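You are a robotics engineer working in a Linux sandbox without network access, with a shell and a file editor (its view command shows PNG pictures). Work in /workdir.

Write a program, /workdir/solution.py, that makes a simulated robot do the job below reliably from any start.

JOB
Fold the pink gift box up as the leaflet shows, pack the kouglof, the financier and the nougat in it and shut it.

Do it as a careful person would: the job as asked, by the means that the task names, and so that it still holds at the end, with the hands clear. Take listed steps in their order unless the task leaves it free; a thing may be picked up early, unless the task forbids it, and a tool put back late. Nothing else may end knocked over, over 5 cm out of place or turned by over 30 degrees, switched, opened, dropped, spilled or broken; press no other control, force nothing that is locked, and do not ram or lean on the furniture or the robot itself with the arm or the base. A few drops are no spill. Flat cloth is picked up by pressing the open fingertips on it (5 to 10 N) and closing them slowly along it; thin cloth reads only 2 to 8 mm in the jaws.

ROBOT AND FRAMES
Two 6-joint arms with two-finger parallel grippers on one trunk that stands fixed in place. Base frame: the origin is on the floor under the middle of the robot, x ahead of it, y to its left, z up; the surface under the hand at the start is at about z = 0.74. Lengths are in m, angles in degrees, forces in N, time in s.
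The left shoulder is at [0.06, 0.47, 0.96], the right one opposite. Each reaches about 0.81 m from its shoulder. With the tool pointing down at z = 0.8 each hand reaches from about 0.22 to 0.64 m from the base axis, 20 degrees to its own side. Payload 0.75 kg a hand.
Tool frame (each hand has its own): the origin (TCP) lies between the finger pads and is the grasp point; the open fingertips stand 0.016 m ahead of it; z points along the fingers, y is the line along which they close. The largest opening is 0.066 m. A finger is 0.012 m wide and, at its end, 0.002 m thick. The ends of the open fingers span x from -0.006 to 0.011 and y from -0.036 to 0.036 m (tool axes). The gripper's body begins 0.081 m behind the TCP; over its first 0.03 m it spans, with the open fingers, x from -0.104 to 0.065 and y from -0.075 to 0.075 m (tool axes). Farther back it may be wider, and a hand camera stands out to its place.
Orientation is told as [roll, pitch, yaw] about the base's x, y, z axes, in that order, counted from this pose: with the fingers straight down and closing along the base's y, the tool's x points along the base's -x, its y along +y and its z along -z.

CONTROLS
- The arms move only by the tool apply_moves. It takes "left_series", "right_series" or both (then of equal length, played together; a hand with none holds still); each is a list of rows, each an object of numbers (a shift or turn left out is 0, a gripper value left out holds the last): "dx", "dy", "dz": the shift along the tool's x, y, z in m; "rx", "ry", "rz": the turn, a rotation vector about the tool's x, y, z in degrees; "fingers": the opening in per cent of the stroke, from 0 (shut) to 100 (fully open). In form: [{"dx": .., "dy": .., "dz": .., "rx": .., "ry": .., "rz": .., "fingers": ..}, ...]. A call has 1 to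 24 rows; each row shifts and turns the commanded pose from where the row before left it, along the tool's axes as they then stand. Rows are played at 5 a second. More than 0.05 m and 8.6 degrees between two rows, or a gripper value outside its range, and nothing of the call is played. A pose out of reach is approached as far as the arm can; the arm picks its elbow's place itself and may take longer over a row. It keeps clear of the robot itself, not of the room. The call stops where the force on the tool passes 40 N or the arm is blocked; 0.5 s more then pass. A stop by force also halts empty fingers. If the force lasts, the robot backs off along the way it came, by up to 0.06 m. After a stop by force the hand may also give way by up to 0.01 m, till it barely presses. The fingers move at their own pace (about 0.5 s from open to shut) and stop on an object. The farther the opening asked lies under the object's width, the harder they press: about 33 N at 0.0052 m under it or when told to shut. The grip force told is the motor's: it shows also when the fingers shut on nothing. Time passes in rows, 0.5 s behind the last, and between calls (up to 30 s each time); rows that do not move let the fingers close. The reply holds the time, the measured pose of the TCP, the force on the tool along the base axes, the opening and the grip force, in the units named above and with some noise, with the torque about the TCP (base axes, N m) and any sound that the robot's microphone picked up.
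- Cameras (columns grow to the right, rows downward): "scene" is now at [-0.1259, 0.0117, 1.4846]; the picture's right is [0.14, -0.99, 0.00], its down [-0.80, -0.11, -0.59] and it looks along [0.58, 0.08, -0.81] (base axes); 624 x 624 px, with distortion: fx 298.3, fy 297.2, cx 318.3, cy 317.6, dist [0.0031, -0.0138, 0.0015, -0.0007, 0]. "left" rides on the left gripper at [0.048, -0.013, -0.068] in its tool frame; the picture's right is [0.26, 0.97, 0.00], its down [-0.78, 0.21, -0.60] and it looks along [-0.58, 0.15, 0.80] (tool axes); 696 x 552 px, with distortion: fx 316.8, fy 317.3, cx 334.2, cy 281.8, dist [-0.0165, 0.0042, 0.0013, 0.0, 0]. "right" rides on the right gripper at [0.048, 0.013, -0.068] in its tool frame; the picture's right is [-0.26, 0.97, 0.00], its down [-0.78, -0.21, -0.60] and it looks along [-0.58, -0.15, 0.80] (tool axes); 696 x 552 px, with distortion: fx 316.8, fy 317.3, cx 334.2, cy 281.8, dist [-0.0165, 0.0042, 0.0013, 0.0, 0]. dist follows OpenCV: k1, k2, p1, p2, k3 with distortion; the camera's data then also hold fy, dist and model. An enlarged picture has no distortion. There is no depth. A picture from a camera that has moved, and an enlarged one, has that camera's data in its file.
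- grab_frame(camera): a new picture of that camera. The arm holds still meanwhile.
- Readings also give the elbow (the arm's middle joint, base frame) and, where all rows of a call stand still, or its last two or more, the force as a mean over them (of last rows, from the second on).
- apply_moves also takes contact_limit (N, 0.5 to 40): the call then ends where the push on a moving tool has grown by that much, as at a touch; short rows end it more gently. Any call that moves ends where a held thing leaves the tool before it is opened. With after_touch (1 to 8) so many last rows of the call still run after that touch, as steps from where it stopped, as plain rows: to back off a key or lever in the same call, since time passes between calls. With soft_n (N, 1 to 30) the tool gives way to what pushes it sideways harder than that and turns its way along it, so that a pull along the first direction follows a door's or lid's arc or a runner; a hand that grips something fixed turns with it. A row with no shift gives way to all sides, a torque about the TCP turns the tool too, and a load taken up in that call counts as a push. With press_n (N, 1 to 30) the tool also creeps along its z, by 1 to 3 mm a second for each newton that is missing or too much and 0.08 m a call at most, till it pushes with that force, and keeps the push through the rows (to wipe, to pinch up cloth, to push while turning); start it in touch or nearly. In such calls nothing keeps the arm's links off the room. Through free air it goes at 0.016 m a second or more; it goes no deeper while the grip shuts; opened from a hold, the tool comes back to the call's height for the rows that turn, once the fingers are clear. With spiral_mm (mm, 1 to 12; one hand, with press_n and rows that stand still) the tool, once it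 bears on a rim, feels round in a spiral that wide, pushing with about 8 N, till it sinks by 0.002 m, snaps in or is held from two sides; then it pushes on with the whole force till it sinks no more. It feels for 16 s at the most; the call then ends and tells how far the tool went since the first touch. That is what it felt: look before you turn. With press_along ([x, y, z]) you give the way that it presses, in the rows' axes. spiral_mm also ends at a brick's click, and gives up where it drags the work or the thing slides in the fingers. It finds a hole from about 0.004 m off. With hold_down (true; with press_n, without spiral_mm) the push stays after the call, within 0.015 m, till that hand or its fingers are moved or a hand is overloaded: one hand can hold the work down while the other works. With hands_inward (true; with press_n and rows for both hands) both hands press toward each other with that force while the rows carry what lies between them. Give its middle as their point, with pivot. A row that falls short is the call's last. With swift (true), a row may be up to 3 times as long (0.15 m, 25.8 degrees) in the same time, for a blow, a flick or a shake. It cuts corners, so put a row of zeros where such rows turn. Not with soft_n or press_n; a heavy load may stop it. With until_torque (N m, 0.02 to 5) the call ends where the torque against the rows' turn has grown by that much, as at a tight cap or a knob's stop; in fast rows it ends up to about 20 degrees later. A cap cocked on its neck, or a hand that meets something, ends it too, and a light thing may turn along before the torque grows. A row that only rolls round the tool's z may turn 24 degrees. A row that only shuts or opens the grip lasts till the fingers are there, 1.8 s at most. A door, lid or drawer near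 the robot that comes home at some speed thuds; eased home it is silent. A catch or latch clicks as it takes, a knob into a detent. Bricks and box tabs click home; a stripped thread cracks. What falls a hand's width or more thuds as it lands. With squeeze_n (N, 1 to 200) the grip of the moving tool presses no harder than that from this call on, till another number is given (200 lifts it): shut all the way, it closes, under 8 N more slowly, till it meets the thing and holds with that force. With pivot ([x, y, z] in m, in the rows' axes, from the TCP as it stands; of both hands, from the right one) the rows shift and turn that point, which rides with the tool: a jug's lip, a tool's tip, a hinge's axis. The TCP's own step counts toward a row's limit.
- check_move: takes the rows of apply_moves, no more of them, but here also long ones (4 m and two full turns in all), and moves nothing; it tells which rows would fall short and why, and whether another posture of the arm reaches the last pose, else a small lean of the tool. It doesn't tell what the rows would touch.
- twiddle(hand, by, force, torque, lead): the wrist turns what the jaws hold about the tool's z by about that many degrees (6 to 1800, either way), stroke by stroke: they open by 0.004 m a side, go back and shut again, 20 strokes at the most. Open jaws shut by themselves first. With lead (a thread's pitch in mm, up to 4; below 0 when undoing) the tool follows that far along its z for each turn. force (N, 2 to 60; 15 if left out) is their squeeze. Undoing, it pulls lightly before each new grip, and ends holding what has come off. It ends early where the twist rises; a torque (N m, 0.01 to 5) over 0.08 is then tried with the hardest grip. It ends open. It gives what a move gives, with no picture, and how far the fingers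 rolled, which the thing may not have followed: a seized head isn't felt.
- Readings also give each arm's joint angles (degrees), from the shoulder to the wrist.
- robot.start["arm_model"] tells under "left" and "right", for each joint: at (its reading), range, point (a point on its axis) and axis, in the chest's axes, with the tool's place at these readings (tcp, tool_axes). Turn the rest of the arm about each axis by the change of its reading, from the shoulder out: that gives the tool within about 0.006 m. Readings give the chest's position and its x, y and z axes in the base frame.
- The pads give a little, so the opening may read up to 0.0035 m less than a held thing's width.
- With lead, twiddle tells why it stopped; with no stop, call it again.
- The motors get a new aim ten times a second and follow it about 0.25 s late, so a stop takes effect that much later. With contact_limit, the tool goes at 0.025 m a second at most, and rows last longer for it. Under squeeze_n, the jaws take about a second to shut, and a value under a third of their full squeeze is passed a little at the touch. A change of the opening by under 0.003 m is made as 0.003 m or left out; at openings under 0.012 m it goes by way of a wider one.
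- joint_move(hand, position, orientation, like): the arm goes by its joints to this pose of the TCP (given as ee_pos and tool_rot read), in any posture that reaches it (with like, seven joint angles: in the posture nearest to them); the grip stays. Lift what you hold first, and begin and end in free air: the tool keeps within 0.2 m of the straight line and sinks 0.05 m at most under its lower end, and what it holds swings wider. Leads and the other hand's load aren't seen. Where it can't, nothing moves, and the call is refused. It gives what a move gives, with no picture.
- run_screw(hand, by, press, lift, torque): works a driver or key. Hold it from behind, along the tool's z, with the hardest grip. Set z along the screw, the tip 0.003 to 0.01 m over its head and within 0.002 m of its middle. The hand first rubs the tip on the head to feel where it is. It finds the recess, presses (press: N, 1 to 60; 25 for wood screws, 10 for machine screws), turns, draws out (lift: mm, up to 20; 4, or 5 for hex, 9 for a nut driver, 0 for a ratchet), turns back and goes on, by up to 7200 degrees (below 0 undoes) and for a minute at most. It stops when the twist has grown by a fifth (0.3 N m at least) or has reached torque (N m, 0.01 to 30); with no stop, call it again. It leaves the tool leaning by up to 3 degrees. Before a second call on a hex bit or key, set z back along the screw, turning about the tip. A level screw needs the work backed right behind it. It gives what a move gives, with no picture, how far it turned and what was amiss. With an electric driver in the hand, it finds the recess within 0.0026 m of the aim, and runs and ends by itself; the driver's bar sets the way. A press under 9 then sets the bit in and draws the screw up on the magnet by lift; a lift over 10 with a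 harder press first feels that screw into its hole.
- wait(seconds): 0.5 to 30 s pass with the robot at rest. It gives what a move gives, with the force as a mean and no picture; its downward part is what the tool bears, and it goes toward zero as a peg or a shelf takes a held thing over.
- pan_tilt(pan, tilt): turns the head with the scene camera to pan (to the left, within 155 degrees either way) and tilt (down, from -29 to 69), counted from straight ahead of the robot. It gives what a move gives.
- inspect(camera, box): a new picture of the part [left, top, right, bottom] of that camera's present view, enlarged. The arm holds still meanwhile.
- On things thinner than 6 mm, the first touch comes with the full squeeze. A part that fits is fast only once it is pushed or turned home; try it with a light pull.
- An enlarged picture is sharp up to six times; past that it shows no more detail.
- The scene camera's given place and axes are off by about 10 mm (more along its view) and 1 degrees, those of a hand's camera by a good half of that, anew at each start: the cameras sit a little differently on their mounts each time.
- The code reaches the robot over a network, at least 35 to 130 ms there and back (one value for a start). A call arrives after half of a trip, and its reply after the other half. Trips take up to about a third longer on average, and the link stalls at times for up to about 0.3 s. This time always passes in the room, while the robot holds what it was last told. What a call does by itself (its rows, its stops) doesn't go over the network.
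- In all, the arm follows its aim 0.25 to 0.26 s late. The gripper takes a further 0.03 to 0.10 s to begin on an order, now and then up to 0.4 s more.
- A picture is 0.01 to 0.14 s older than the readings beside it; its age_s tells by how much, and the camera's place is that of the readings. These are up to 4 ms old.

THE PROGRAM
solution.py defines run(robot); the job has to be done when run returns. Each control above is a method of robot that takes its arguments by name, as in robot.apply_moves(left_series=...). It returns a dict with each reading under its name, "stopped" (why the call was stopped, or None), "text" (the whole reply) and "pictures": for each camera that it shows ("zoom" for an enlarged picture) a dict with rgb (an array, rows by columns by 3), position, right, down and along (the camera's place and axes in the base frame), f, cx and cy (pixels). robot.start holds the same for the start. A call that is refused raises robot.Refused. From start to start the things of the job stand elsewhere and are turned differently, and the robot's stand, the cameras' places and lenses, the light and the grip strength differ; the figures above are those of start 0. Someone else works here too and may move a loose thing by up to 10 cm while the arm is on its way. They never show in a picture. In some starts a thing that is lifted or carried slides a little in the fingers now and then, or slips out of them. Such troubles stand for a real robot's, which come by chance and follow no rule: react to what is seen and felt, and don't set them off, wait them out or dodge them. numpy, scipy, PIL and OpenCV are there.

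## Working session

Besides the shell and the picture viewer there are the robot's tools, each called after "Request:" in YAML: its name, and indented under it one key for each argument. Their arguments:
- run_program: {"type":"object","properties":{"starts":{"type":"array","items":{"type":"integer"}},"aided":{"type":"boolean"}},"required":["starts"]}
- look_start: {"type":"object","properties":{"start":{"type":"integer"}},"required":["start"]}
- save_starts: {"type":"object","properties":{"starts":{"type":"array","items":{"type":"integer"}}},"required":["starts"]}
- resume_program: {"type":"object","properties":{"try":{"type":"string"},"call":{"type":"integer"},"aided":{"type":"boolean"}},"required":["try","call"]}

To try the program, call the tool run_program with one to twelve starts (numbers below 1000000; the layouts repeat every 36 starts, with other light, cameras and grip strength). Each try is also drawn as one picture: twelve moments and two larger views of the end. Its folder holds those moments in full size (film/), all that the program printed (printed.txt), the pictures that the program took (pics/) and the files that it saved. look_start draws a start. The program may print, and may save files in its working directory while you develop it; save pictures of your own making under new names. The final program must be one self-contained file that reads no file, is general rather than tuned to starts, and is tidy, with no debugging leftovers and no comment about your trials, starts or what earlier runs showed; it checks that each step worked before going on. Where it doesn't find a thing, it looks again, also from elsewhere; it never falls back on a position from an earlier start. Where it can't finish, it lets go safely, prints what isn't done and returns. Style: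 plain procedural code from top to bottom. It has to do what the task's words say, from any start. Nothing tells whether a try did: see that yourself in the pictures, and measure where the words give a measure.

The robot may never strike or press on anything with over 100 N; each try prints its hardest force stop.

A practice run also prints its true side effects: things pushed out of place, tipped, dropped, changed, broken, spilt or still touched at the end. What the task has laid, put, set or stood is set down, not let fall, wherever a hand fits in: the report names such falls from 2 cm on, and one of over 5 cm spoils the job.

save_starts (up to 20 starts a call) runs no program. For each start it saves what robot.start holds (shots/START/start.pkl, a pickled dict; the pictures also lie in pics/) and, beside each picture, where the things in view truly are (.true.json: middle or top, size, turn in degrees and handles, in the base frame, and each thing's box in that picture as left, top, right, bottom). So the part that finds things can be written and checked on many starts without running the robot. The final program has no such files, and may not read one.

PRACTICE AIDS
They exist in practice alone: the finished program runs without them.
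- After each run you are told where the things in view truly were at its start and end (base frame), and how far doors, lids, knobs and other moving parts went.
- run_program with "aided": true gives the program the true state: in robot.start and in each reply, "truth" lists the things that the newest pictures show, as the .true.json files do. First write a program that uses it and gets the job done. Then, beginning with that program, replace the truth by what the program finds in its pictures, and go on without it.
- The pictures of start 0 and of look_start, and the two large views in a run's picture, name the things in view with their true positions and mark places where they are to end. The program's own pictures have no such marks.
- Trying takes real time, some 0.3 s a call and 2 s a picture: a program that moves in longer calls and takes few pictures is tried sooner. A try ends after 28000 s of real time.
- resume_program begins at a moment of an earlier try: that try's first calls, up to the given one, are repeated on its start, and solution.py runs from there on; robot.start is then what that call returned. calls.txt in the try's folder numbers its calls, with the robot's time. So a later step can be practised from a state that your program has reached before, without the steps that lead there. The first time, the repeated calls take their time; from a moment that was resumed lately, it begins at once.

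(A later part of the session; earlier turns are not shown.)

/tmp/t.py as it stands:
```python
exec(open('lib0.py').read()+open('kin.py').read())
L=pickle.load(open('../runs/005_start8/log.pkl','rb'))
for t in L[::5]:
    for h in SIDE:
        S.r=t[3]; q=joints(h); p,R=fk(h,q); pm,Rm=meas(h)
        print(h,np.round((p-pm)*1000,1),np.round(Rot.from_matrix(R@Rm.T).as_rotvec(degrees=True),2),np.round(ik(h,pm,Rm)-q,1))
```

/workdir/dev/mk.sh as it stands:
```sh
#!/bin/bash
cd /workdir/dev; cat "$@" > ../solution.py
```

```bash
cd /workdir/src; cat b_see.py c_cal.py
```

```text
# ---------------------------------------------------------------- box model

def panel_table():
    """Each panel's parent, a point on its hinge, the way it points and its outline, on the flat blank."""
    def mirrored(half):
        return half + [(-u, v) for u, v in reversed(half)]

    panels = {
        "floor": (None, (0, 0), (0, 1), mirrored([(108.2, -51.5), (108.2, 51.5)])),
        "front": ("floor", (0, -51.5), (0, -1),
                  mirrored([(4, -98.6), (9, -102.5), (11, -108.8), (105.3, -108.8), (105.3, -51.5)])),
        "back": ("floor", (0, 51.5), (0, 1), mirrored([(105.3, 51.5), (105.3, 109.3)])),
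        "lid": ("back", (0, 109.3), (0, 1), mirrored([(97.3, 109.3), (97.3, 209)])),
        "flap": ("lid", (0, 209), (0, 1),
                 mirrored([(92.2, 209), (92.2, 238), (89.5, 249), (82, 257.5), (70, 260.8)])),
    }
    ear = [(105.3, 54.3), (148.5, 54.3), (152.5, 58), (152.5, 91), (127.3, 105.2), (105.3, 106.7)]
    wing = [(97.3, 111.5), (105, 113), (117, 119.5), (130, 132.5), (145.7, 154.5), (145.7, 185.5), (97.3, 202)]
    for side, s in (("left", -1), ("right", 1)):
        for name, parent, hinge, outline in (
                ("front ear", "front", 105.3, [(u, -v) for u, v in reversed(ear)]),
                ("back ear", "back", 105.3, ear),
                ("wing", "lid", 97.3, wing),
                ("outer", "floor", 108.2, [(108.2, -52.5), (166.3, -52.5), (166.3, 52.5), (108.2, 52.5)]),
                ("top", side + " outer", 166.3, [(166.3, -48.5), (173.2, -48.5), (173.2, 48.5), (166.3, 48.5)]),
                ("inner", side + " top", 173.2, [(173.2, -48.3), (229, -46), (229, -9.5), (231.5, -9.5),
                                                 (231.5, 9.5), (229, 9.5), (229, 46), (173.2, 48.3)])):
            panels[side + " " + name] = (parent, (s * hinge, 0), (s, 0), [(s * u, v) for u, v in outline[::s]])
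    return {name: SimpleNamespace(parent=parent, hinge=vec(*hinge, CARD / 2), outward=vec(*outward, 0),
                                  outline=np.array([(u, v, CARD / 2) for u, v in outline]))
            for name, (parent, hinge, outward, outline) in panels.items()}


PANELS = panel_table()
HINGES = list(PANELS)[1:]


def placements(box):
    """For each panel, the rotation and shift that take it from the flat blank into the room."""
    placed = {"floor": (turn(Z, box["yaw"]), vec(box["x"], box["y"], TABLE))}
    for name in HINGES:
        panel = PANELS[name]
        axes, shift = placed[panel.parent]
        fold = turn(vec(panel.outward[1], -panel.outward[0], 0), box[name])
        placed[name] = axes @ fold, shift + axes @ (panel.hinge - fold @ panel.hinge)
    return placed


def flat_box(x, y, yaw):
    return {"x": x, "y": y, "yaw": yaw, **dict.fromkeys(HINGES, 0.0)}


def corners(box):
    return [PANELS[name].outline @ axes.T + shift for name, (axes, shift) in placements(box).items()]


def at(u, v, z):
    """A point of the box frame, in the room."""
    return vec(state.box["x"], state.box["y"], TABLE) + along(u, v, z)


def along(u, v, z):
    """A direction of the box frame, in the room."""
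    return turn(Z, state.box["yaw"]) @ vec(u, v, z)


def border_samples(spacing=5.0):
    """Points on the panels' borders: their panel's number, place and direction on the flat blank."""
    samples = []
    for number, panel in enumerate(PANELS.values()):
        for a, b in zip(panel.outline, np.roll(panel.outline, -1, axis=0)):
            count = int(np.linalg.norm(b - a) / spacing)
            samples += [(number, *(a + (b - a) * (i + 0.5) / count), *unit(b - a)) for i in range(count)]
    samples = np.array(samples)
    return samples[:, 0].astype(int), samples[:, 1:4], samples[:, 4:]


BORDER_PANEL, BORDER_POINT, BORDER_WAY = border_samples()


def border(box, eye, chosen=slice(None)):
    """Border points on the faces that look toward `eye`, and the border's direction at each."""
    placed = placements(box).values()
    axes = np.array([p[0] for p in placed])[BORDER_PANEL[chosen]]
    points = np.einsum("nij,nj->ni", axes, BORDER_POINT[chosen]) + np.array([p[1] for p in placed])[BORDER_PANEL[chosen]]
    facing = np.sign(np.sum((eye - points) * axes[:, :, 2], axis=1, keepdims=True))
    return points + axes[:, :, 2] * facing * CARD / 2, np.einsum("nij,nj->ni", axes, BORDER_WAY[chosen])


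# ---------------------------------------------------------------- pictures

def as_view(picture, camera):
    """A picture with its lens and told place; for a hand's camera also its place in the tool."""
    left, _, right = np.linalg.svd(np.array([picture["right"], picture["down"], picture["along"]]).T)
    rgb = cv2.GaussianBlur(picture["rgb"].astype(np.float32), (0, 0), 0.7)
    view = SimpleNamespace(camera=camera, rgb=rgb, told=(1000 * np.array(picture["position"]), left @ right),
                           focal=vec(picture["f"], picture.get("fy", picture["f"])),
                           centre=vec(picture["cx"], picture["cy"]), dist=picture.get("dist", [0] * 5))
    if camera in HANDS:
        point, axes = read_pose(camera)
        view.joints = read_joints(camera)
        view.told = axes.T @ (view.told[0] - point), axes.T @ view.told[1]
    view.pose = camera_pose(view)
    return view


def camera_pose(view, mount=None, offset=None):
    mount = state.mounts[view.camera] if mount is None else mount
    point, axes = view.told[0] + view.told[1] @ mount[3:], view.told[1] @ turn(mount[:3], 1)
    if view.camera not in HANDS:
        return point, axes
    tips, tool = forward(view.camera, view.joints + (state.arms[view.camera].offset if offset is None else offset))
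    return tips + tool @ point, tool @ axes


def project(view, points, pose=None):
    origin, axes = pose or view.pose
    local = (points - origin) @ axes
    x, y = np.moveaxis(np.clip(local[..., :2] / np.maximum(local[..., 2:], 1), -1.8, 1.8), -1, 0)
    k1, k2, p1, p2, k3 = view.dist
    r2 = np.minimum(x * x + y * y, 2.4)
    gain = 1 + k1 * r2 + k2 * r2 ** 2 + k3 * r2 ** 3
    return view.centre + view.focal * np.stack([x * gain + 2 * p1 * x * y + p2 * (r2 + 2 * x * x),
                                                y * gain + p1 * (r2 + 2 * y * y) + 2 * p2 * x * y], -1)


def sample(image, pixels):
    pixels = pixels.astype(np.float32)
    return cv2.remap(image, pixels[..., 0], pixels[..., 1], cv2.INTER_LINEAR, borderMode=cv2.BORDER_CONSTANT)


def photograph(camera):
    return as_view(call("grab_frame", camera=camera)["pictures"][camera], camera)


def close_up(points, margin=25):
    """An enlarged picture of the head camera that holds these points."""
    pixels = project(state.overview, np.asarray(points))
    low, high = pixels.min(0), pixels.max(0)
    size = state.overview.rgb.shape[0]
    half = int(min(max(52, (high - low).max() / 2 + margin / 3), size / 2 - 1))
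    u, v = np.clip((low + high) / 2, half, size - half).astype(int).tolist()
    reply = call("inspect", camera="scene", box=[u - half, v - half, u + half, v + half])
    return as_view(reply["pictures"]["zoom"], "scene")


def blueness(rgb):
    return np.log((rgb[..., 2] + 8) / (rgb[..., 1] + 8))


def pink_score(rgb):
    """+1 on the card's pink, -1 on wood and gold, 0 on what is dark or grey."""
    redness = np.log((rgb[..., 0] + 8) / (rgb[..., 1] + 8))
    blue, lit = blueness(rgb), rgb[..., 0] > 105
    needed = 0.085 * np.clip((255 - rgb[..., 1]) / 35, 0.2, 1)
    pink = lit & (blue > -0.085) & (redness > needed) & (redness + blue > needed * 1.15)
    return pink.astype(np.float32) - (lit & (blue < -0.1))


def silhouette(outlines, shape):
    mask = np.zeros(shape[:2], np.uint8)
    for outline in outlines:
        cv2.fillPoly(mask, [np.round(outline * 8).astype(np.int32)], 1, shift=3)
    return mask


def search(view, box, reach, turns, cell=4.0):
    """The shift and turn on the table that lay the box's silhouette best on the pink in a picture."""
    eye, size = view.pose[0], int(310 / cell)
    span = int(reach / cell) + size
    grid = np.arange(-span, span + 1) * cell
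    gx, gy = np.meshgrid(box["x"] + grid, box["y"] + grid)
    score = pink_score(sample(view.rgb, project(view, np.dstack([gx, gy, np.full_like(gx, TABLE + CARD)]))))
    found = []
    for yaw in box["yaw"] + np.asarray(turns):
        shadows = [eye[:2] + (c[:, :2] - eye[:2]) * (eye[2] - TABLE - CARD) / (eye[2] - c[:, 2:])
                   for c in corners({**box, "yaw": yaw})]
        inside = silhouette([(s - (box["x"], box["y"])) / cell + size for s in shadows], (2 * size + 1,) * 2)
        around = cv2.dilate(inside, np.ones((13, 13), np.uint8))
        template = 2 * inside.astype(np.float32) - around
        _, best, _, (i, j) = cv2.minMaxLoc(cv2.matchTemplate(score, template, cv2.TM_CCORR))
        found.append((best / around.sum(), grid[i + size], grid[j + size], yaw))
    quality, dx, dy, yaw = max(found)
    return {**box, "x": box["x"] + dx, "y": box["y"] + dy, "yaw": yaw}, quality


def find_edges(view, box, reach, pose=None):
    """Where the pink ends near the box's predicted silhouette: sample numbers, pixels and normals."""
    pose = pose or view.pose
    points, ways = border(box, pose[0])
    pixels = project(view, points, pose)
    tangent = project(view, points + ways, pose) - pixels
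    normals = tangent[:, ::-1] * (1, -1) / (np.linalg.norm(tangent, axis=1, keepdims=True) + 1e-9)
    outlines = [np.linspace(c, np.roll(c, -1, axis=0), 4, endpoint=False, axis=1).reshape(-1, 3) for c in corners(box)]
    mask = silhouette([project(view, o, pose) for o in outlines], view.rgb.shape)
    scale = view.focal[0] / np.maximum((points - pose[0]) @ pose[1][:, 2], 40)[:, None]

    def covered(millimetres):
        return sample(mask, (pixels + normals * scale * millimetres)[None])[0] > 0

    normals *= np.where(covered(3) & ~covered(-3), -1, 1)[:, None]
    free = covered(-3) & ~covered(3) & ~covered(6)
    steps = np.arange(-reach - 4, reach + 4.1, 0.5)
    colours = sample(view.rgb, pixels[:, None] + normals[:, None] * steps[:, None])
    blue, score = blueness(colours), pink_score(colours)
    valid = (score[:, :-16] > 0) & (colours[:, 16:, 0] > 100) & (blue[:, :-16] - blue[:, 16:] > 0.045)
    strength = np.where(valid, colours[:, 6:-10, 2] - colours[:, 10:-6, 2] + 60 * (blue[:, 5:-11] - blue[:, 11:-5]), 0)
    weights = np.maximum(strength - 0.75 * strength.max(1, keepdims=True), 0)
    weights *= np.abs(np.arange(weights.shape[1]) - strength.argmax(1)[:, None]) < 4
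    chosen = np.flatnonzero(free & (strength.max(1) > 7))
    shift = weights[chosen] @ steps[8:-8] / weights[chosen].sum(1)
    return chosen, pixels[chosen] + normals[chosen] * shift[:, None], normals[chosen]


def edge_errors(view, box, edges, pose=None):
    pose = pose or view.pose
    chosen, pixels, normals = edges
    return np.sum((project(view, border(box, pose[0], chosen)[0], pose) - pixels) * normals, axis=1)


def robust_fit(errors, spread, noise):
    """Parameters, near zero by `spread`, that make the errors small; outliers count little."""
    def residuals(x):
        e = errors(x * spread) / noise
        return np.r_[np.sign(e) * np.sqrt(np.log1p(e * e)), x]

    return least_squares(residuals, np.zeros(len(spread)), diff_step=None, max_nfev=15, xtol=1e-4).x * spread


def fit_box(view, box, spreads, reaches=(16, 8, 4, 3)):
    """Fit the named entries of the box to a picture; also tell which border samples agree."""
    names, spread, start = list(spreads), vec(*spreads.values()), dict(box)
    for reach in reaches:
        edges = find_edges(view, box, reach)
        if len(edges[0]) < 12:
            return start, []

        def changed(x):
            return {**start, **{name: start[name] + d for name, d in zip(names, x)}}

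        box = changed(robust_fit(lambda x: edge_errors(view, changed(x), edges), spread, max(1.0, reach / 4)))
    return box, edges[0][np.abs(edge_errors(view, box, edges)) < 1.5]


def fit_camera(view, box, reaches):
    """The camera's pose as the flat blank's outline tells it, and the edges that tell so."""
    pose = view.pose
    for reach in reaches:
        edges = find_edges(view, box, reach, pose)
        if len(edges[0]) < 30:
            return None

        def changed(x, start=pose):
            return start[0] + x[3:], start[1] @ turn(x[:3], 1)

        pose = changed(robust_fit(lambda x: edge_errors(view, box, edges, changed(x)), vec(3, 3, 3, 15, 15, 15),
                                  max(0.7, reach / 5)))
    good = np.abs(edge_errors(view, box, edges, pose)) < 1.5
    return tuple(part[good] for part in edges) if good.sum() > max(30, 0.6 * len(good)) else None


# ---------------------------------------------------------------- calibration

MOUNT_SPREAD = {"scene": vec(1, 1, 1, 8, 8, 12), "left": vec(0.6, 0.6, 0.6, 4, 4, 6), "right": vec(0.6, 0.6, 0.6, 4, 4, 6)}
OFFSET_SPREAD = vec(1.5, 1.5, 1.5, 3, 3, 3)


def park_key(hand):
    return key((270, 430 * HANDS[hand], 985), TOOL_DOWN, OPEN)


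def find_blank():
    """Look for the flat blank on the whole table."""
    for _ in range(3):
        state.overview = photograph("scene")
        box, quality = search(state.overview, flat_box(360, 160, -90), 260, range(-180, 180, 4))
        if quality > 0.3:
            return box
    raise Trouble("the flat box is not in sight")


def survey_poses(hand, count):
    """Poses, as unlike as may be, from which a hand's camera looks down on the blank."""
    far = max(540, max(c[:, 0].max() for c in corners(state.box)) - 20)
    found = []
    for (u, v), height, azimuth, tilt, spin in itertools.product(
            ((-130, 50), (0, 110), (130, 50)), (95, 165), range(0, 360, 45), (12, 30, 46), range(0, 360, 45)):
        axes = tool_axes(direction(azimuth, tilt), direction(spin, 90))
        look = axes @ unit((-0.3, 0, 0.95))
        if look[2] > -0.78:
            continue
        pose = at(u, v, 0) + look * height / look[2], axes
        wrist = pose[0] - axes @ WRIST_TO_TIPS
        q = inverse(hand, pose)
        if (reachable(hand, pose, 14) and abs(q[3]) < 95 and q[4] > 25 and pose[0][0] > 235
                and max(wrist[0], pose[0][0] + 60) + 50 < far and np.linalg.norm(wrist - shoulder(hand)) > 260):
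            found.append(q)
    if len(found) < 3 * count:
        raise Trouble("the %s hand cannot look at the blank" % hand)
    found = np.array(found)
    scaled = found / (25, 35, 60, 35, 35, 90)
    picked = [np.argmin(np.abs(scaled - np.median(scaled, axis=0)).sum(1))]
    while len(picked) < count:
        picked.append(np.argmax(np.linalg.norm(scaled[:, None] - scaled[picked], axis=2).min(1)))
    return [forward(hand, q) for q in sorted(found[picked], key=lambda q: q[5] + q[3] / 2)]


def adjust(shots):
    """Fit the joints' offsets, the cameras' mounts and the blank's place to all edges seen so far."""
    cameras, boxes = list(state.mounts), list({id(box): box for _, box, _ in shots}.values())
    spread = np.r_[np.concatenate([MOUNT_SPREAD[c] for c in cameras]), OFFSET_SPREAD, OFFSET_SPREAD,
                   np.tile((30, 30, 4), len(boxes))]
    starts = [vec(box["x"], box["y"], box["yaw"]) for box in boxes]

    def apply(x):
        state.mounts = dict(zip(cameras, x[:18].reshape(3, 6)))
        for hand, offset in zip(HANDS, x[18:30].reshape(2, 6)):
            state.arms[hand].offset = offset
        for box, start, change in zip(boxes, starts, x[30:].reshape(-1, 3)):
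            box["x"], box["y"], box["yaw"] = start + change
        for view, _, _ in shots:
            view.pose = camera_pose(view)

    def errors(x):
        apply(x)
        return np.concatenate([edge_errors(*shot) for shot in shots])

    rough = least_squares(lambda x: np.r_[errors(x * spread) / 3, x], np.zeros(len(spread)), loss="soft_l1",
                          max_nfev=25).x
    apply(least_squares(lambda x: np.r_[errors(x * spread) / 1.5, x / 2], rough, loss="cauchy", max_nfev=25).x * spread)
    return [np.median(np.abs(edge_errors(*shot))) for shot in shots]


def survey_shot(view, box):
    """Match one picture with the flat blank, though its camera's place is known only roughly."""
    told = view.pose
    seen, _ = search(view, box, 70, range(-12, 13, 2))
    back = turn(Z, box["yaw"] - seen["yaw"])
    view.pose = back @ (told[0] - (seen["x"], seen["y"], 0)) + (box["x"], box["y"], 0), back @ told[1]
    edges = fit_camera(view, box, (24, 14, 8, 4, 3))
    view.pose = told
    return edges and (view, box, edges)


def calibrate(hand):
    """Learn where the hand really is from how its camera sees the flat blank."""
    arm = state.arms[hand]
    box = find_blank()
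    shots = [survey_shot(close_up(np.vstack(corners(box))), box)]
    state.box = box
    for pose in survey_poses(hand, 8):
        play({hand: swing(hand, key(*pose, OPEN)) + [key(*pose, OPEN)]})
        shots.append(survey_shot(photograph(hand), box))
    play({hand: swing(hand, park_key(hand))})
    state.shots += [shot for shot in shots if shot]
    misfits = adjust(state.shots)
    print(hand, np.round(misfits, 2), [len(s[2][0]) for s in state.shots], np.round(arm.offset, 2), np.round(state.mounts[hand], 1))
    state.overview.pose = camera_pose(state.overview)
    for name, other in state.arms.items():
        other.joints = inverse(name, other.aim)
        other.aim = forward(name, other.joints + other.offset - getattr(other, "known", 0))
        other.joints, other.known = inverse(name, other.aim), other.offset


def begin(robot):
    state.robot, state.reading, state.shots = robot, robot.start, []
    state.arms = {hand: new_arm(hand) for hand in HANDS}
    state.mounts = {camera: np.zeros(6) for camera in MOUNT_SPREAD}
    play({hand: swing(hand, park_key(hand)) for hand in HANDS})
    call("pan_tilt", pan=10, tilt=53)
```

```bash
cd /workdir/src; cat dbg.py dry.py mk.sh; for t in 10 11 12 13 14 15 16; do echo "--- t$t"; cat t$t.py; done
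```

```text
# ---- development aids
import pickle, base64, zlib, time
np.set_printoptions(linewidth=200, suppress=True, precision=1)
DRY = False
D = SimpleNamespace(n=0, log=[], views=[], truth={}, last=[], t0=time.time(), shown={}, said=set())
_call = call
def call(name, **arguments):
    r = _call(name, **arguments); D.n += 1
    if r.get('pictures'):
        D.last = r.get('truth', [])
        for t in D.last: D.truth[t['name'].replace('pink gift box ', '')] = t
    if name == 'apply_moves':
        D.log.append((D.n, [k[:-7] for k in arguments if k.endswith('_series')], {h: (a.command, a.aim, a.push, a.way.copy(), a.sag.copy(), a.offset.copy(), a.opening) for h, a in state.arms.items()},
                      {k: v for k, v in r.items() if k not in ('pictures', 'truth', 'text')}))
        odd = [l for l in r['text'].split('\n') if l.strip() and l.split(':')[0] not in r and not l.startswith(('left_', 'right_', 'left joints', 'right joints'))]
        odd = [l for l in odd if 'heard' in l or re.sub(r'[-\d.]+', '', l)[:40] not in D.said]
        D.said |= {re.sub(r'[-\d.]+', '', l)[:40] for l in odd}
        if odd: print('   TEXT call', D.n, [l[:260] for l in odd])
    return r
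_as_view = as_view
def as_view(picture, camera):
    v = _as_view(picture, camera)
    D.views.append((D.n, camera, picture, {k: x for k, x in state.reading.items() if k not in ('pictures', 'truth', 'text')}, dict(getattr(state, 'box', {})), D.last, dict(state.mounts), {h: a.offset for h, a in state.arms.items()}))
    return v
def dump():
    pickle.dump((D.log, D.views), open('log.pkl', 'wb'))
def mark(name):
    s = {k: v for k, v in vars(state).items() if k not in ('robot', 'reading', 'shots')}
    if 'overview' in s: s['overview'] = SimpleNamespace(**{**vars(s['overview']), 'rgb': np.zeros((624, 1, 1), 'u1')})
    open('mark_%s.txt' % name, 'w').write(base64.b64encode(zlib.compress(pickle.dumps((D.n, s)))).decode())
    print('MARK', name, 'call', D.n, 'clock', state.reading.get('clock'), 'real %.0f' % (time.time() - D.t0))
def restore(robot):
    DRY or open('resume.txt','w').write(RESUME)
    D.n, s = pickle.loads(zlib.decompress(base64.b64decode(RESUME)))
    vars(state).update(s); state.robot = robot; state.shots = []; state.reading = robot.start
    if 'left_ee_pos' not in robot.start: call('wait', seconds=0.5)
NAMES = {'front wall': 'front', 'back wall': 'back', 'tuck flap': 'flap'}
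for _s in ('left', 'right'): NAMES.update({_s + ' outer wall': _s + ' outer', _s + ' wall top': _s + ' top', _s + ' inner wall': _s + ' inner', _s + ' lid wing': _s + ' wing'})
def truth_box(last=None, box=None):
    b = dict(box if box is not None else state.box); last = D.last if last is None else last
    for t in last:
        n = t['name'].replace('pink gift box ', '')
        if n == 'pink gift box': b['x'], b['y'], b['yaw'], b['tilt'] = t['centre'][0] * 1000, t['centre'][1] * 1000, t['yaw'], t['tilt']
        if 'now' in t and NAMES.get(n, n) in PANELS: b[NAMES.get(n, n)] = t['now']
    return b
def short(b):
    return '(%.0f %.0f %.1f%s) ' % (b['x'], b['y'], b['yaw'], ' tilt %s' % b['tilt'] if b.get('tilt') else '') + ', '.join('%s %.0f' % (''.join(w[0] for w in h.split()) if ' ' in h else h, b[h]) for h in HINGES if abs(b[h]) > 1.4 and (h not in D.shown or abs(D.shown[h]-b[h])>1.4)) + (D.shown.update({h:b[h] for h in HINGES if abs(D.shown.get(h,0)-b[h])>1.4}) or '')
def peek(tag, points=None, keep=True):
    v = close_up(np.vstack(corners(state.box)) if points is None else points, 40)
    b = truth_box(); print('#%d' % D.n, tag, short(b))
    if keep: state.box = b
    return v
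def tell(hand, tag=''):
    a = state.arms[hand]; B = turn(Z, state.box['yaw']); p, R = actual(hand)
    print('   ', tag, hand[0], 'tip', B.T @ (p - at(0, 0, 0)), 'err', B.T @ (p - a.aim[0]), 'F', B.T @ force(hand), 'gap %.1f %.1fN' % (gap(hand), state.reading[hand + '_finger_force']))
def st(hand,w,panels,tag=''):
    o=w((0,0),90,0).pose[0]; out=w((1,0),90,0).pose[0]-o
    p,R=actual(hand); t=p+R[:,1]*np.sign(R[:,1]@out)*gap(hand)/2
    close_up([o],40); b=truth_box()
    print(' %s tip %.1f %.1f F %.1f %.1f g %.1f/%.0fN a %s (%.0f %.0f %.0f)'%(tag,(t-o)@out,t[2]-TABLE,force(hand)@out,force(hand)[2],gap(hand),state.reading[hand+'_finger_force'],[b[p] for p in panels],b['x'],b['y'],b['yaw']))

def look(tag='', **spreads):
    v = close_up(np.vstack(corners(state.box)), 60)
    t = truth_box(box={**state.box, 'x': state.box['x'] - 8, 'y': state.box['y'] - 2})
    print('#%d' % D.n, tag, short(t)); t.pop('tilt', 0)
    state.box = {**t, 'x': t['x'] + 8, 'y': t['y'] + 2}

MN=['q1','q2','q3','q4','q5','q6','plat','table','other','box']
def note(hand,best,m):
    bad=' '.join('%s %.0f'%(n,v) for n,v in zip(MN,m) if v<(9 if best[0]!='travel' else 4))
    if bad or (DRY and best[0]!='travel'): print('   plan',hand[0],*[np.round(b).tolist() if not isinstance(b,str) else b for b in best],'|',bad)
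_restore=restore
def restore(robot):
    _restore(robot)
    if not hasattr(state,'obstacles'): state.obstacles=np.array([(700+0.2*z,y,TABLE+z) for y in range(-20,330,15) for z in range(0,280,15)],float)

def SP(hand,w,tag=''):
    if DRY: return
    o=w((0,0),90,0).pose[0]; out=w((1,0),90,0).pose[0]-o
    p,R=actual(hand); t=p-R[:,1]*np.sign(R[:,1]@out)*gap(hand)/2
    close_up([o],40); b=truth_box()
    print(' %s in %.1f %.1f F %.0f %.0f g %.1f/%.0fN'%(tag,(t-o)@out,t[2]-o[2],force(hand)@out,force(hand)[2],gap(hand),state.reading[hand+'_finger_force']),*['%.0f'%b[hand+p] for p in (' outer',' top',' inner',' front ear',' back ear')],'|%.0f %.0f (%.0f %.0f %.0f)'%(b['front'],b['back'],b['x'],b['y'],b['yaw']))
# dry run of ../solution.py: kinematics only.  usage: dry.py [python statements run after restore]
import sys,os,traceback
os.chdir('/tmp'); G={'__name__':'sol'}
chk=open('/workdir/src/chk.py').read()
exec(open('/workdir/solution.py').read(),G); exec(chk[chk.index('def block'):],G); globals().update(G)
LEAF=float(os.environ.get('LEAF',700)); seen={}
class R: start={'left_ee_pos':0,'clock':0}
def where():
    f=[x for x in traceback.extract_stack() if x.filename=='<string>']
    return ' '.join('%s:%d'%(x.name,x.lineno) for x in f[:3] if x.name not in('move','play'))
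def fplay(paths,**o):
    n=max(map(len,paths.values())); w=where()
    for i in range(n):
        for h,rows in paths.items():
            r=rows[min(i,len(rows)-1)]; a=state.arms[h]; a.aim,a.push,a.opening=r.pose,r.push,r.opening
            q=inverse(h,r.pose); m=np.minimum(q-JOINT_LOW,JOINT_HIGH-q); m[4]+=3
            def note(k,v,x=''):
                if (w,h[0],k) not in seen or v<seen[w,h[0],k][0]: seen[w,h[0],k]=(v,x)
            if not m.min()>4: note('joint',np.nan_to_num(m.min(),nan=-999),(q.round(),r.pose[0].round()))
            if (i%3==0 or i==n-1) and 'drag' not in w:
                other=G['here']([x for x in HANDS if x!=h][0])
                for s in G['check'](h,r,state.box,[p for p in PANELS if not os.environ.get('BOX')],other,8,LEAF).split('] ')[1].split(', '):
                    if s: note(s.rsplit(' ',1)[0],float(s.rsplit(' ',1)[1]))
nop=lambda *a,**k:None
def flean(h,n,drop=0): G['move'](h,key(state.arms[h].aim[0]-Z*drop,state.arms[h].aim[1],None,Z*(2-n)))
G.update(play=fplay,actual=lambda h:state.arms[h].aim,force=lambda h:-state.arms[h].push,gap=lambda h:state.arms[h].opening,lean=flean,
         call=lambda *a,**k:{'text':'','stopped':None},**{k:nop for k in('look','mark','tell','dump','peek','st','settle','insist','close_up','photograph')})
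_lv=G['level']; G['level']=lambda h,w,r:(G['arrive'](h,w((r,0),86,OPEN,1)),(87,0))[1]
_r=G['reachable']; _sw=G['swing']
def restore(robot):
    G_restore(robot); exec(' '.join(sys.argv[1:]),G)
G_restore=G['restore']; G['restore']=restore; G['DRY']=True
G['run'](R)
last=None
for (w,h,k),(v,x) in seen.items():
    print(('\n'+w+' '+h+':' if (w,h)!=last else ''),k,'%.0f'%v,*x,end=';'); last=w,h
print()
#!/bin/bash
# mk.sh [-r RUNDIR MARK] files...
cd /workdir/src
R="RESUME = None"
if [ "$1" = "-r" ]; then case $3 in c[0-9]*) python3 remark.py $2 ${3#c};; esac; d=$(ls -d /workdir/runs/$2* | head -1); R="RESUME = '$(cat $d/mark_$3.txt)'"; grep "MARK $3 " $d/printed.txt || true; shift 3; fi
{ cat [a-c]_*.py cz_room.py; cat $(ls [d-y]_*.py 2>/dev/null) /dev/null; cat dbg.py; echo "$R"; cat "$@"; } > ../solution.py
python3 -m py_compile ../solution.py
--- t10
P3=['back','lid','flap']
def lid_key(w,back,lid,opening,tip=0,share=1,out=0):
    f=7.5*(springback(back)-0.93*springback(lid))/57.8*share
    p=chain_point((57.8,back),(83+out,lid))+polar(1.5*tip,back+lid-90)
    return w(p,back+lid,opening,tip,polar(f,back+90))
def run(robot):
    try:
        restore(robot); look(); hand='left'
        for k in range(3):
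            w=crease_frame('back',-20,(-1,0,0))
            scoop(hand,w,157.5,51.8,40); look()
            if state.box['flap']>12: break
        mark('s')
        f0=20 if DRY else state.box['flap']
        if f0<10: return
        w=crease_frame('back',0,(-1,0,0))
        e=chain_point((157.5,0),(51.8,f0))
        move(hand,w((e[0]+10,45),78,OPEN,1),w((e[0]+10,4),78,OPEN,1)); settle(hand)
        move(hand,w((e[0]+8,0),78,OPEN,1),w((e[0]-4,0),78,OPEN,1,(-2,0)),step=4)
        def hooked(s):
            el=78-25*s
            return w(chain_point((57.8,28*s),(99.7,20*s),(51.8,f0+6*s))-polar(e[1]+8*s,el),el,OPEN,1,(-2,0.5))
        for lo in(0,.5):
            move(hand,*[hooked(lo+s/20) for s in range(1,11)]); st(hand,w,P3,lo+.5)
        move(hand,lid_key(w,28,20,OPEN,1,0,30),lid_key(w,28,20,OPEN,1,0),step=8); st(hand,w,P3,'deep'); photograph(hand)
        move(hand,lid_key(w,28,20,3,1,0),*[lid_key(w,28,20,0,0,0)]*3); st(hand,w,P3,'shut'); mark('g')
        way=[(28,20),(60,15),(90,0),(110,-20),(125,-38),(136,-50)]
        for a,b in zip(way,way[1:]):
            move(hand,lid_key(w,(a[0]+b[0])/2,(a[1]+b[1])/2,0),lid_key(w,*b,0),step=8,angle=3); st(hand,w,P3,b)
        rest(8); st(hand,w,P3,'held')
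        move(hand,lid_key(w,120,-45,0,0,.5),lid_key(w,100,-35,0,0,.2),lid_key(w,80,-26,0,0,0),step=10); st(hand,w,P3,'back')
        move(hand,lid_key(w,80,-26,OPEN,0,0),lid_key(w,80,-26,OPEN,0,0,85)); look(); mark('back')
    except Trouble as e: print('TROUBLE',e)
    finally: dump()
--- t11
P3=['back','lid','flap','right wing']
def lid_key(w,back,lid,opening,tip=0,across=0,down=0,out=0):
    p=chain_point((57.8,back),(97+out,lid))+polar(1.5*tip,back+lid-90)
    return w(p,back+lid,opening,tip,polar(across,back+lid+90)-polar(down,back+lid))
def run(robot):
    try:
        restore(robot); hand='left'
        w=crease_frame('back',0,(-1,0,0),0)
        move(hand,*[lid_key(w,b,l,0,0,f) for b,l,f in((60,14,3),(80,12,4),(100,10,5))],step=12,angle=5); rest(4); st(hand,w,P3,'first')
        move(hand,lid_key(w,75,5,0,0,1),lid_key(w,50,4,0),step=20); move(hand,lid_key(w,50,4,50),backed(w(polar(228,52),62,50))); st(hand,w,P3,'free'); mark('b')
        def behind(r,a,el,f): return w(polar(r,a)+polar(3.5,a-90),el,45,-1,polar(f,a+90))
        move(hand,w(polar(232,46),64,45,-1),behind(190,46,63,0)); st(hand,w,P3,'under')
        move(hand,behind(175,65,58,1),behind(150,85,58,2),behind(100,92,58,3),step=20); st(hand,w,P3,'upright')
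        move(hand,behind(50,95,58,5),step=10); st(hand,w,P3,'knee')
        for a in (110,125,135,143):
            move(hand,behind(50,a,58+(a-95)*0.55,5+(a-95)*0.12),step=4); st(hand,w,P3,a)
        rest(8); st(hand,w,P3,'held')
        move(hand,behind(50,120,65,3),behind(50,95,58,0),behind(55,75,55,0),step=10); move(hand,backed(here(hand),130)); st(hand,w,P3,'off'); peek('end'); mark('back')
    except Trouble as e: print('TROUBLE',e)
    finally: dump()
--- t12
def run(robot):
    try:
        restore(robot); hand='left'
        hold_floor('right',135,5,27,(-15,0,-30),(30,36,42,47),(-90,)); fold_front(); look(); mark('front')
        let_go('right',80,20); hold_floor('left',-30,0,25,(-90,180,-135),(8,14,20),(0,)); look(); mark('hl')
        for wall in('front','back'): fold_ear('right',wall); look()
        mark('ears')
        raise_side('right'); look(); mark('raised')
    except Trouble as e: print('TROUBLE',e)
    finally: dump()
--- t13
def run(robot):
    try:
        restore(robot)
        hold_floor('left',-65,0,22,(-90,180,-135),(8,14,20),(0,180)); roll_over('right'); look(); mark('rolled')
        let_go('left',60,20); hold_floor('right',30,0,25,(0,-45,-90),(8,14,20,26),(180,0,-90,90)); look(); mark('hr')
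        for wall in('front','back'): fold_ear('left',wall); look()
        mark('lears'); raise_side('left'); look(); mark('lraised')
        roll_over('left'); look(); let_go('right',60,20); mark('tray')
    except Trouble as e: print('TROUBLE',e)
    finally: dump()
--- t14
def run(robot):
    try:
        restore(robot); hand='right'
        crease_top(hand); look(); mark('top')
        roll_over(hand,True); look(); mark('rolled')
    except Trouble as e: print('TROUBLE',e)
    finally: dump()
--- t15
def square_walls(hand):
    """Press on both ears' edges and draw them together, which pulls the front and back walls upright."""
    out = -HANDS[hand]
    def plan(azimuth, tilt, camera):
        axes = stance(azimuth, tilt, camera)
        return [key(at(out * 106.5, 0, z), axes, opening, -Z * newtons)
                for z, opening, newtons in ((68, 64, 0), (56, 64, 0), (54, 64, 10), (52, 54, 12), (49, 44, 12), (45, 32, 12))]
    keys = plan(*easiest(hand, plan, (0, 180), (0, 8, 16), (0, 180), ignore=[hand + " front ear", hand + " back ear"]))
    arrive(hand, keys[0], 0, 50)
    w = crease_frame(hand + " outer", 0, 90)
    for k in keys[1:]:
        move(hand, k, k, step=3); SP(hand, w, 'sq')
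    move(hand, backed(here(hand), 0, 25), step=10); SP(hand, w, 'off')
    move(hand, backed(here(hand), 0, 50))

def roll2(hand):
    def plan(w):
        def rolled(angle, reach, elevation, push):
            tip = vec(-6.9, 58.1) + polar(reach, angle) + polar(1.5, angle - 90)
            return w(tip, elevation, (2.5 - tip[0]) / sin(elevation), -1, push)
        return [w((70, 52), 48, 28, -1), *[w(polar(76, a), 48, 28, -1, polar(2.5, a + 90)) for a in (45, 60, 75, 90)],
                w((-8, 74), 50, 28, -1, (-4, -3)), w((-15, 68), 52, 28, -1, (-3, -8)), w((-18, 59), 52, 28, -1, (-1, -9)),
                rolled(230, 14, 54, (0, -9)), rolled(245, 20, 66, (0, -8)), rolled(258, 27, 80, (0, -6))]
    w = side_frame(hand, plan)
    keys = plan(w)
    arrive(hand, keys[0], 50, 0)
    move(hand, *keys[1:5], step=6, angle=4); SP(hand, w, 'up')
    for k in keys[5:]:
        move(hand, k, step=3, angle=3); SP(hand, w, 'roll')
    move(hand, w((1.5, 33), 90, 15, 1, (0, -2))); SP(hand,w,'15')
    move(hand, *[w((-3.5, 33), 90, 0, 0, (0, -3))] * 4, squeeze_n=12); SP(hand,w,'shut')
    for z,f in ((29,12),(24,16)):
        move(hand, w((-3.5, z), 90, 0, 0, (0, -f)), step=2); SP(hand,w,'down')
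    move(hand, w((-3.5, 28), 90, 10), w((-3.5, 28), 90, 26), w((-3.5, 75), 90, 26), squeeze_n=200)

def run(robot):
    try:
        restore(robot); hand='right'
        square_walls(hand); look(); mark('sq')
        move(hand, backed(here(hand), 0, 0)); travel(hand, key(at(190,0,150), stance(0,30,-90), 28))
        hold_floor('left',-65,0,22,(-90,180,-135),(8,14,20),(0,180)); look(); mark('held')
        roll2(hand); look(); mark('rolled')
    except Trouble as e: print('TROUBLE',e)
    finally: dump()
--- t16
def run(robot):
    try:
        restore(robot)
        travel('left',park_key('left')); let_go('right',60,20); travel('right',park_key('right'))
        hold_floor('left',-50,-5,22,(180,-155,-135),(8,14,20),(90,0,-90)); look(); mark('hl')
        hand='right'
        bend_wing(hand); look(); mark('bw'); pinch_wing(hand); look(); mark('rwing')
        bend_flap(hand); look(); mark('flap')
        travel('right',park_key('right')); let_go('left',60,20); travel('left',park_key('left')); look(); mark('open')
        state.overview=photograph('scene'); close_up(np.array([(586,-151,750),(435,-205,750)]),200)
    except Trouble as e: print('TROUBLE',e)
    finally: dump()
```

```bash
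cd /workdir; ls runs/065_start8 runs/065_start8/film; tail -20 runs/065_start8/printed.txt; cat src/lay.py | cut -c1-600
```

```text
runs/065_start8:
calls.txt
film
film.png
log.pkl
mark_bw.txt
mark_flap.txt
mark_lwing.txt
pics
printed.txt
resume.txt
solution.py

runs/065_start8/film:
00_794s.png
01_794s.png
02_838s.png
03_838s.png
04_838s.png
05_838s.png
06_883s.png
07_883s.png
08_883s.png
09_883s.png
10_900s.png
11_900s.png
#546 half (349 127 -100.0) front 89, back 90, lid -24, flap 14, lfe 89, lbe 89, lw 34, lo 90, lt 90, li 89, rfe 89, rbe 89, ro 90, rt 86, ri 93
#548 full (349 127 -100.0) lid -26, lw 98
#551  (349 127 -100.0) lid -25, lw 54
MARK bw call 551 clock 860.8 real 165
#557 half (349 127 -100.0) lw 96
#559 full (349 127 -100.0) lid -27, lw 172
#561 held (349 127 -101.0) 
     l tip [-74.2  80.7 115.5] err [-8.9  4.5  2.9] F [-3.7 -1.7  2.1] gap 5.7 13.8N
#563  (349 127 -101.0) lid -24, lw 103
MARK lwing call 563 clock 885.4 real 234
   plan l -55 180 15 | q5 2 box -8
#568 half (349 127 -101.0) back 89, lid -34, flap 40
#570 full (349 127 -101.0) lid -38, flap 72
#574  (350 127 -101.0) lid -34, flap 69
MARK flap call 574 clock 899.9 real 274
import json,glob,pickle
exec(open('/workdir/src/chk.py').read())
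LAY={}
for s in range(20):
    T={}
    for f in glob.glob('/workdir/shots/%d/pics/*.true.json'%s):
        for t in json.load(open(f))['things']: T[t['name']]=t
    b=T['pink gift box']; f=T['financier']; c=np.array(f['centre'][:2])*1000
    k,n=[np.array(T[x]['centre'][:2])*1000 for x in('kouglof','nougat')]; a=unit(k-n); w=vec(-a[1],a[0])
    LAY[s]=dict(box=(b['centre'][0]*1000,b['centre'][1]*1000,b['yaw']),dish=np.array([c+i*130*a+j*55*w for i,j in((1,1),(1,-1),(-1,-1),(-1,1))]),cakes=[k,c,n],yaw=f['yaw'])
def clear(box,dish):
    P=np.concatenate([np.linspace(p,q,30) for p,q in zip(dish,np.roll(dish,-1,0))]); P=np.c_[P,np.full(len(P),TABLE+1.5)]; pl=placements(box)
    return min(to_panel(P,box,n,pl) for n in PANELS if abs(pl[n][0][2,2])>.9)
if __name__=='__main__':
  for s,L in LAY.items():
    r=[]
    for x,yaw in((385,-90),(340,-90),(385,-105),(325,-64)):
        b={**flat_box(x,0,yaw),'back':0 if yaw==-64 else 90}
        y=300
        while y>0 and clear({**b,'y':y},L['dish'])>15: y-=10
        r.append(y+10)
    print(s,np.round(L['box']),'dish',np.round(L['cakes'][1]),'%4.0f'%L['yaw'],'min y',r,'cake dist',[round(np.linalg.norm(c-(60,-470))) for c in L['cakes']])
```

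View /tmp/leaf.png

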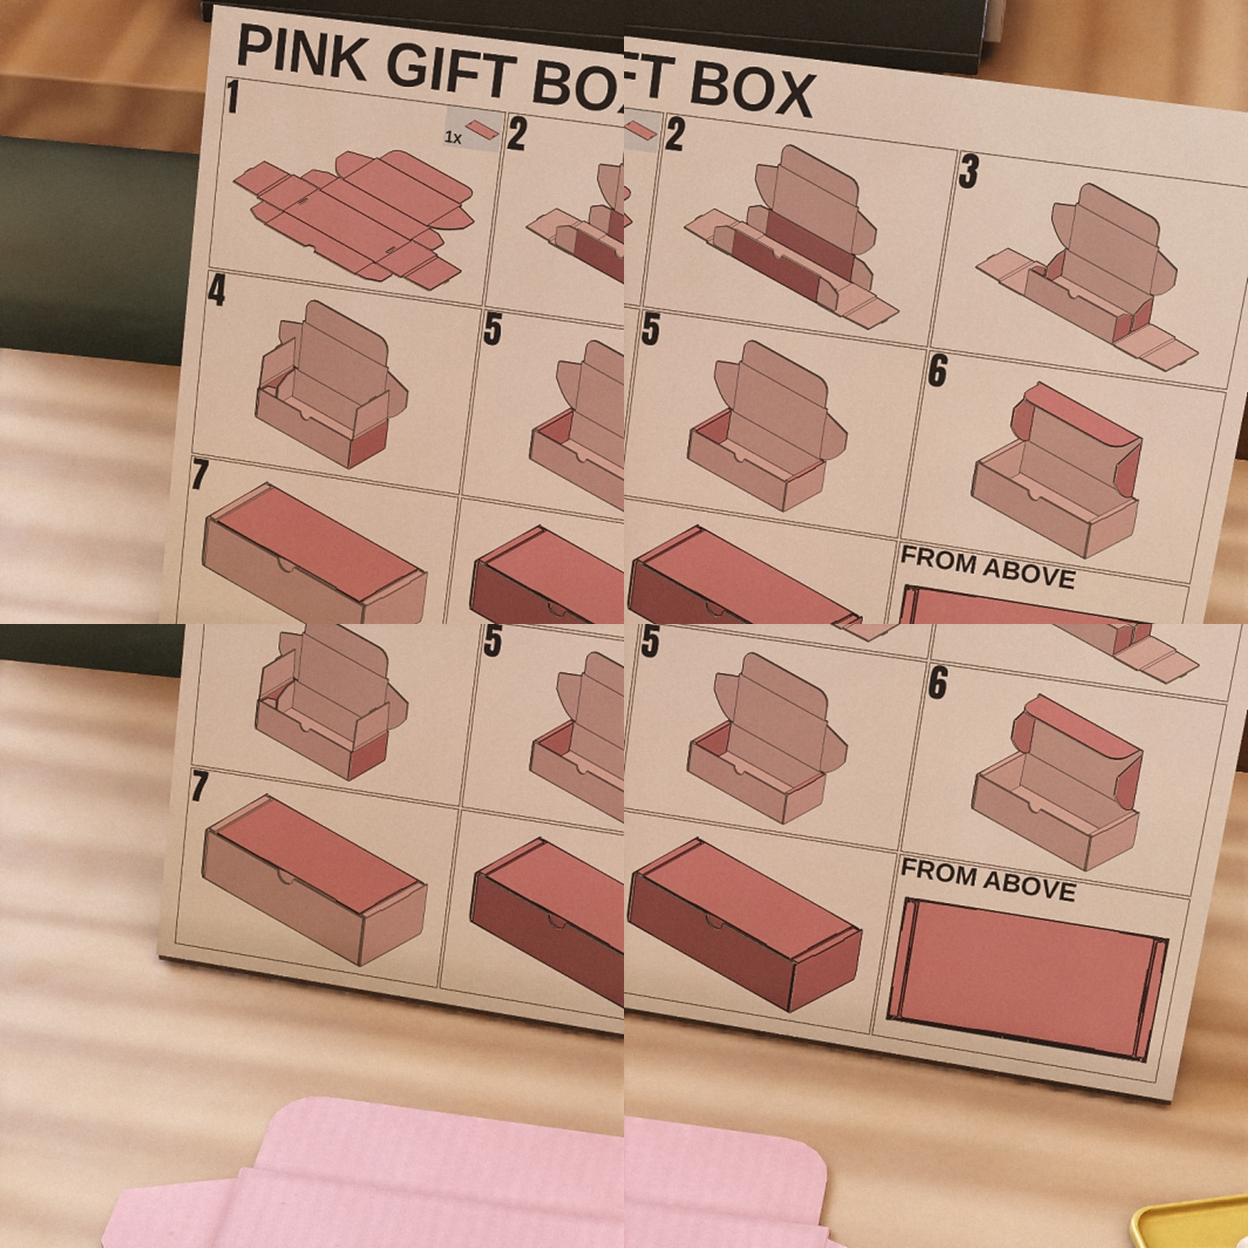

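View /workdir/runs/065_start8/film/11_900s.png

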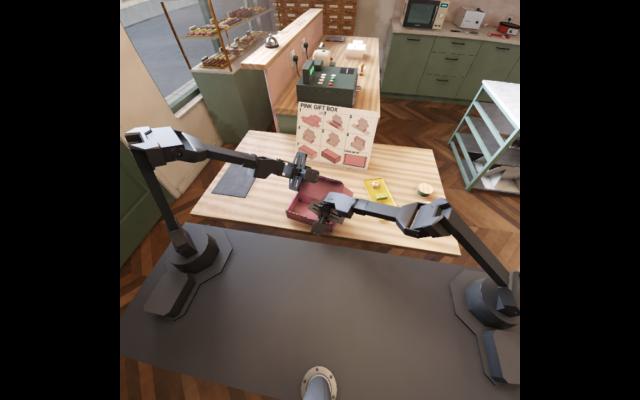

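```bash
cd /workdir/src; python3 lay.py; cat chk.py
```

```text
0 [ 347.  216. -121.] dish [ 365. -113.]  116 min y [230, 210, 210, 210] cake dist [544, 470, 398]
1 [319. 148. -77.] dish [ 410. -235.]  110 min y [80, 70, 60, 60] cake dist [500, 422, 345]
2 [326. 110. -89.] dish [ 513. -229.]   97 min y [70, 60, 60, 60] cake dist [588, 513, 438]
3 [305. 180. -99.] dish [462. -85.]  -81 min y [220, 210, 210, 210] cake dist [493, 557, 624]
4 [347. 188. -55.] dish [ 404. -231.]  -92 min y [80, 80, 80, 70] cake dist [358, 419, 485]
5 [388. 157. -80.] dish [ 554. -155.]   98 min y [130, 10, 30, 120] cake dist [659, 586, 514]
6 [376. 142. -71.] dish [ 412. -244.]   97 min y [60, 60, 60, 60] cake dist [492, 418, 348]
7 [ 244.  147. -112.] dish [ 360. -209.]  107 min y [120, 110, 110, 100] cake dist [471, 398, 326]
8 [377. 146. -91.] dish [ 510. -178.]  110 min y [100, 90, 90, 80] cake dist [615, 536, 459]
9 [247. 174. -94.] dish [ 463. -121.]  -92 min y [190, 190, 190, 180] cake dist [478, 533, 594]
10 [218.  32. -80.] dish [ 420. -259.]   64 min y [90, 100, 90, 70] cake dist [466, 417, 379]
11 [318. 246. -98.] dish [ 548. -138.]   14 min y [10, 10, 10, 190] cake dist [568, 590, 622]
12 [285.  36. -77.] dish [ 515. -241.]    7 min y [130, 10, 10, 100] cake dist [488, 509, 541]
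13 [455. 234. -52.] dish [502. -99.]   65 min y [260, 230, 200, 240] cake dist [615, 577, 549]
14 [346. 164. -97.] dish [ 531. -146.]   -2 min y [10, 10, 10, 190] cake dist [529, 572, 623]
15 [313. 247. -62.] dish [439. -88.]  -84 min y [220, 210, 210, 210] cake dist [478, 538, 602]
16 [381. 310. -92.] dish [396. -99.]   70 min y [230, 250, 230, 210] cake dist [536, 501, 476]
17 [ 264.  135. -117.] dish [ 349. -213.]  116 min y [140, 120, 110, 120] cake dist [464, 387, 310]
18 [ 353.  270. -114.] dish [412. -77.]  -97 min y [240, 240, 240, 230] cake dist [486, 528, 578]
19 [ 295.  251. -100.] dish [ 398. -114.]   53 min y [250, 260, 260, 220] cake dist [505, 491, 488]
# offline: reach and clearance
exec(open('/workdir/src/a_base.py').read()); exec(open('/workdir/src/b_see.py').read())
np.set_printoptions(linewidth=200, suppress=True, precision=0)
state.arms={h:SimpleNamespace(offset=np.zeros(6)) for h in HANDS}
def block(x,y,d,n=9):
    g=[np.linspace(a,b,max(2,int(abs(b-a)/n)+1)) for a,b in(x,y,d)]
    P=np.array(list(itertools.product(*g))); s=np.any([(P[:,i]==g[i][0])|(P[:,i]==g[i][-1]) for i in range(3)],0)
    return P[s]*(1,1,-1)
def parts(opening):
    F=[]
    for d in np.arange(0,98,4.):
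        hw=6.25+21.75*min(d,71)/71; t=2+min(d,71)*0.4
        F+=[(x-3.5*min(d,71)/71,opening/2+y,-d) for x in np.linspace(-hw,hw,5) for y in(0,t)]
    F=np.array(F); tip=F[:,2]>-50
    return {'fing':np.r_[F[~tip],F[~tip]*(1,-1,1)],'tips':np.r_[F[tip],F[tip]*(1,-1,1)],'rail':block((-34,27),(-75,75),(97,116)),'brkt':block((-108,-34),(-21,21),(112,151)),
            'cam':block((28,66),(-23,23),(60,100)),'body':block((-35,35),(-35,35),(116,250),14)}
def cloud(k): return {n:k.pose[0]+P@k.pose[1].T for n,P in parts(OPEN if k.opening is None else k.opening).items()}
def to_panel(P,box,name,placed):
    A,s=placed[name]; L=(P-s)@A; O=PANELS[name].outline[:,:2]; a,b=O,np.roll(O,-1,0); e=b-a
    t=np.clip(np.einsum('pij,ij->pi',L[:,None,:2]-a,e)/(e*e).sum(1),0,1); d=np.linalg.norm(L[:,None,:2]-a-t[...,None]*e,axis=2).min(1)
    ins=(((a[:,1]>L[:,1:2])!=(b[:,1]>L[:,1:2]))&(L[:,:1]<a[:,0]+(L[:,1:2]-a[:,1])*e[:,0]/(e[:,1]+1e-9))).sum(1)%2
    return (np.hypot(d*(1-ins),L[:,2]-1.5)-1.5).min()
def check(hand,k,box,skip=(),other=None,lim=12,leaf=565):
    C=cloud(k); pl=placements(box); out=[]
    for n,P in C.items():
        c={'table':P[:,2].min()-TABLE,'plat':np.maximum(P[:,0]-170,P[:,2]-833).min(),'leaf':np.maximum(leaf-P[:,0],P[:,2]-1005).min()}
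        if n=='tips': del c['table']
        for name in PANELS:
            if name not in skip and (n!='tips' or abs(pl[name][0][2,2])<0.98): c[name]=to_panel(P,box,name,pl)
        if other is not None: c['hand']=min(np.linalg.norm(P[::3,None]-Q[::3],axis=2).min() for Q in cloud(other).values())
        out+=['%s-%s %.0f'%(n,o,v) for o,v in c.items() if v<lim]
    q=inverse(hand,k.pose)
    return '%s %s %s'%('ok ' if reachable(hand,k.pose,3) else 'NO ',q,', '.join(out))
def panel_key(box,name,u,v,heading,flip,opening=0,push=(0,0,0)):
    axes,shift=placements(box)[name]
    return key(shift+axes@vec(u,v,CARD/2),tool_axes(axes@direction(heading,90),flip*axes[:,2]),opening,push)
```

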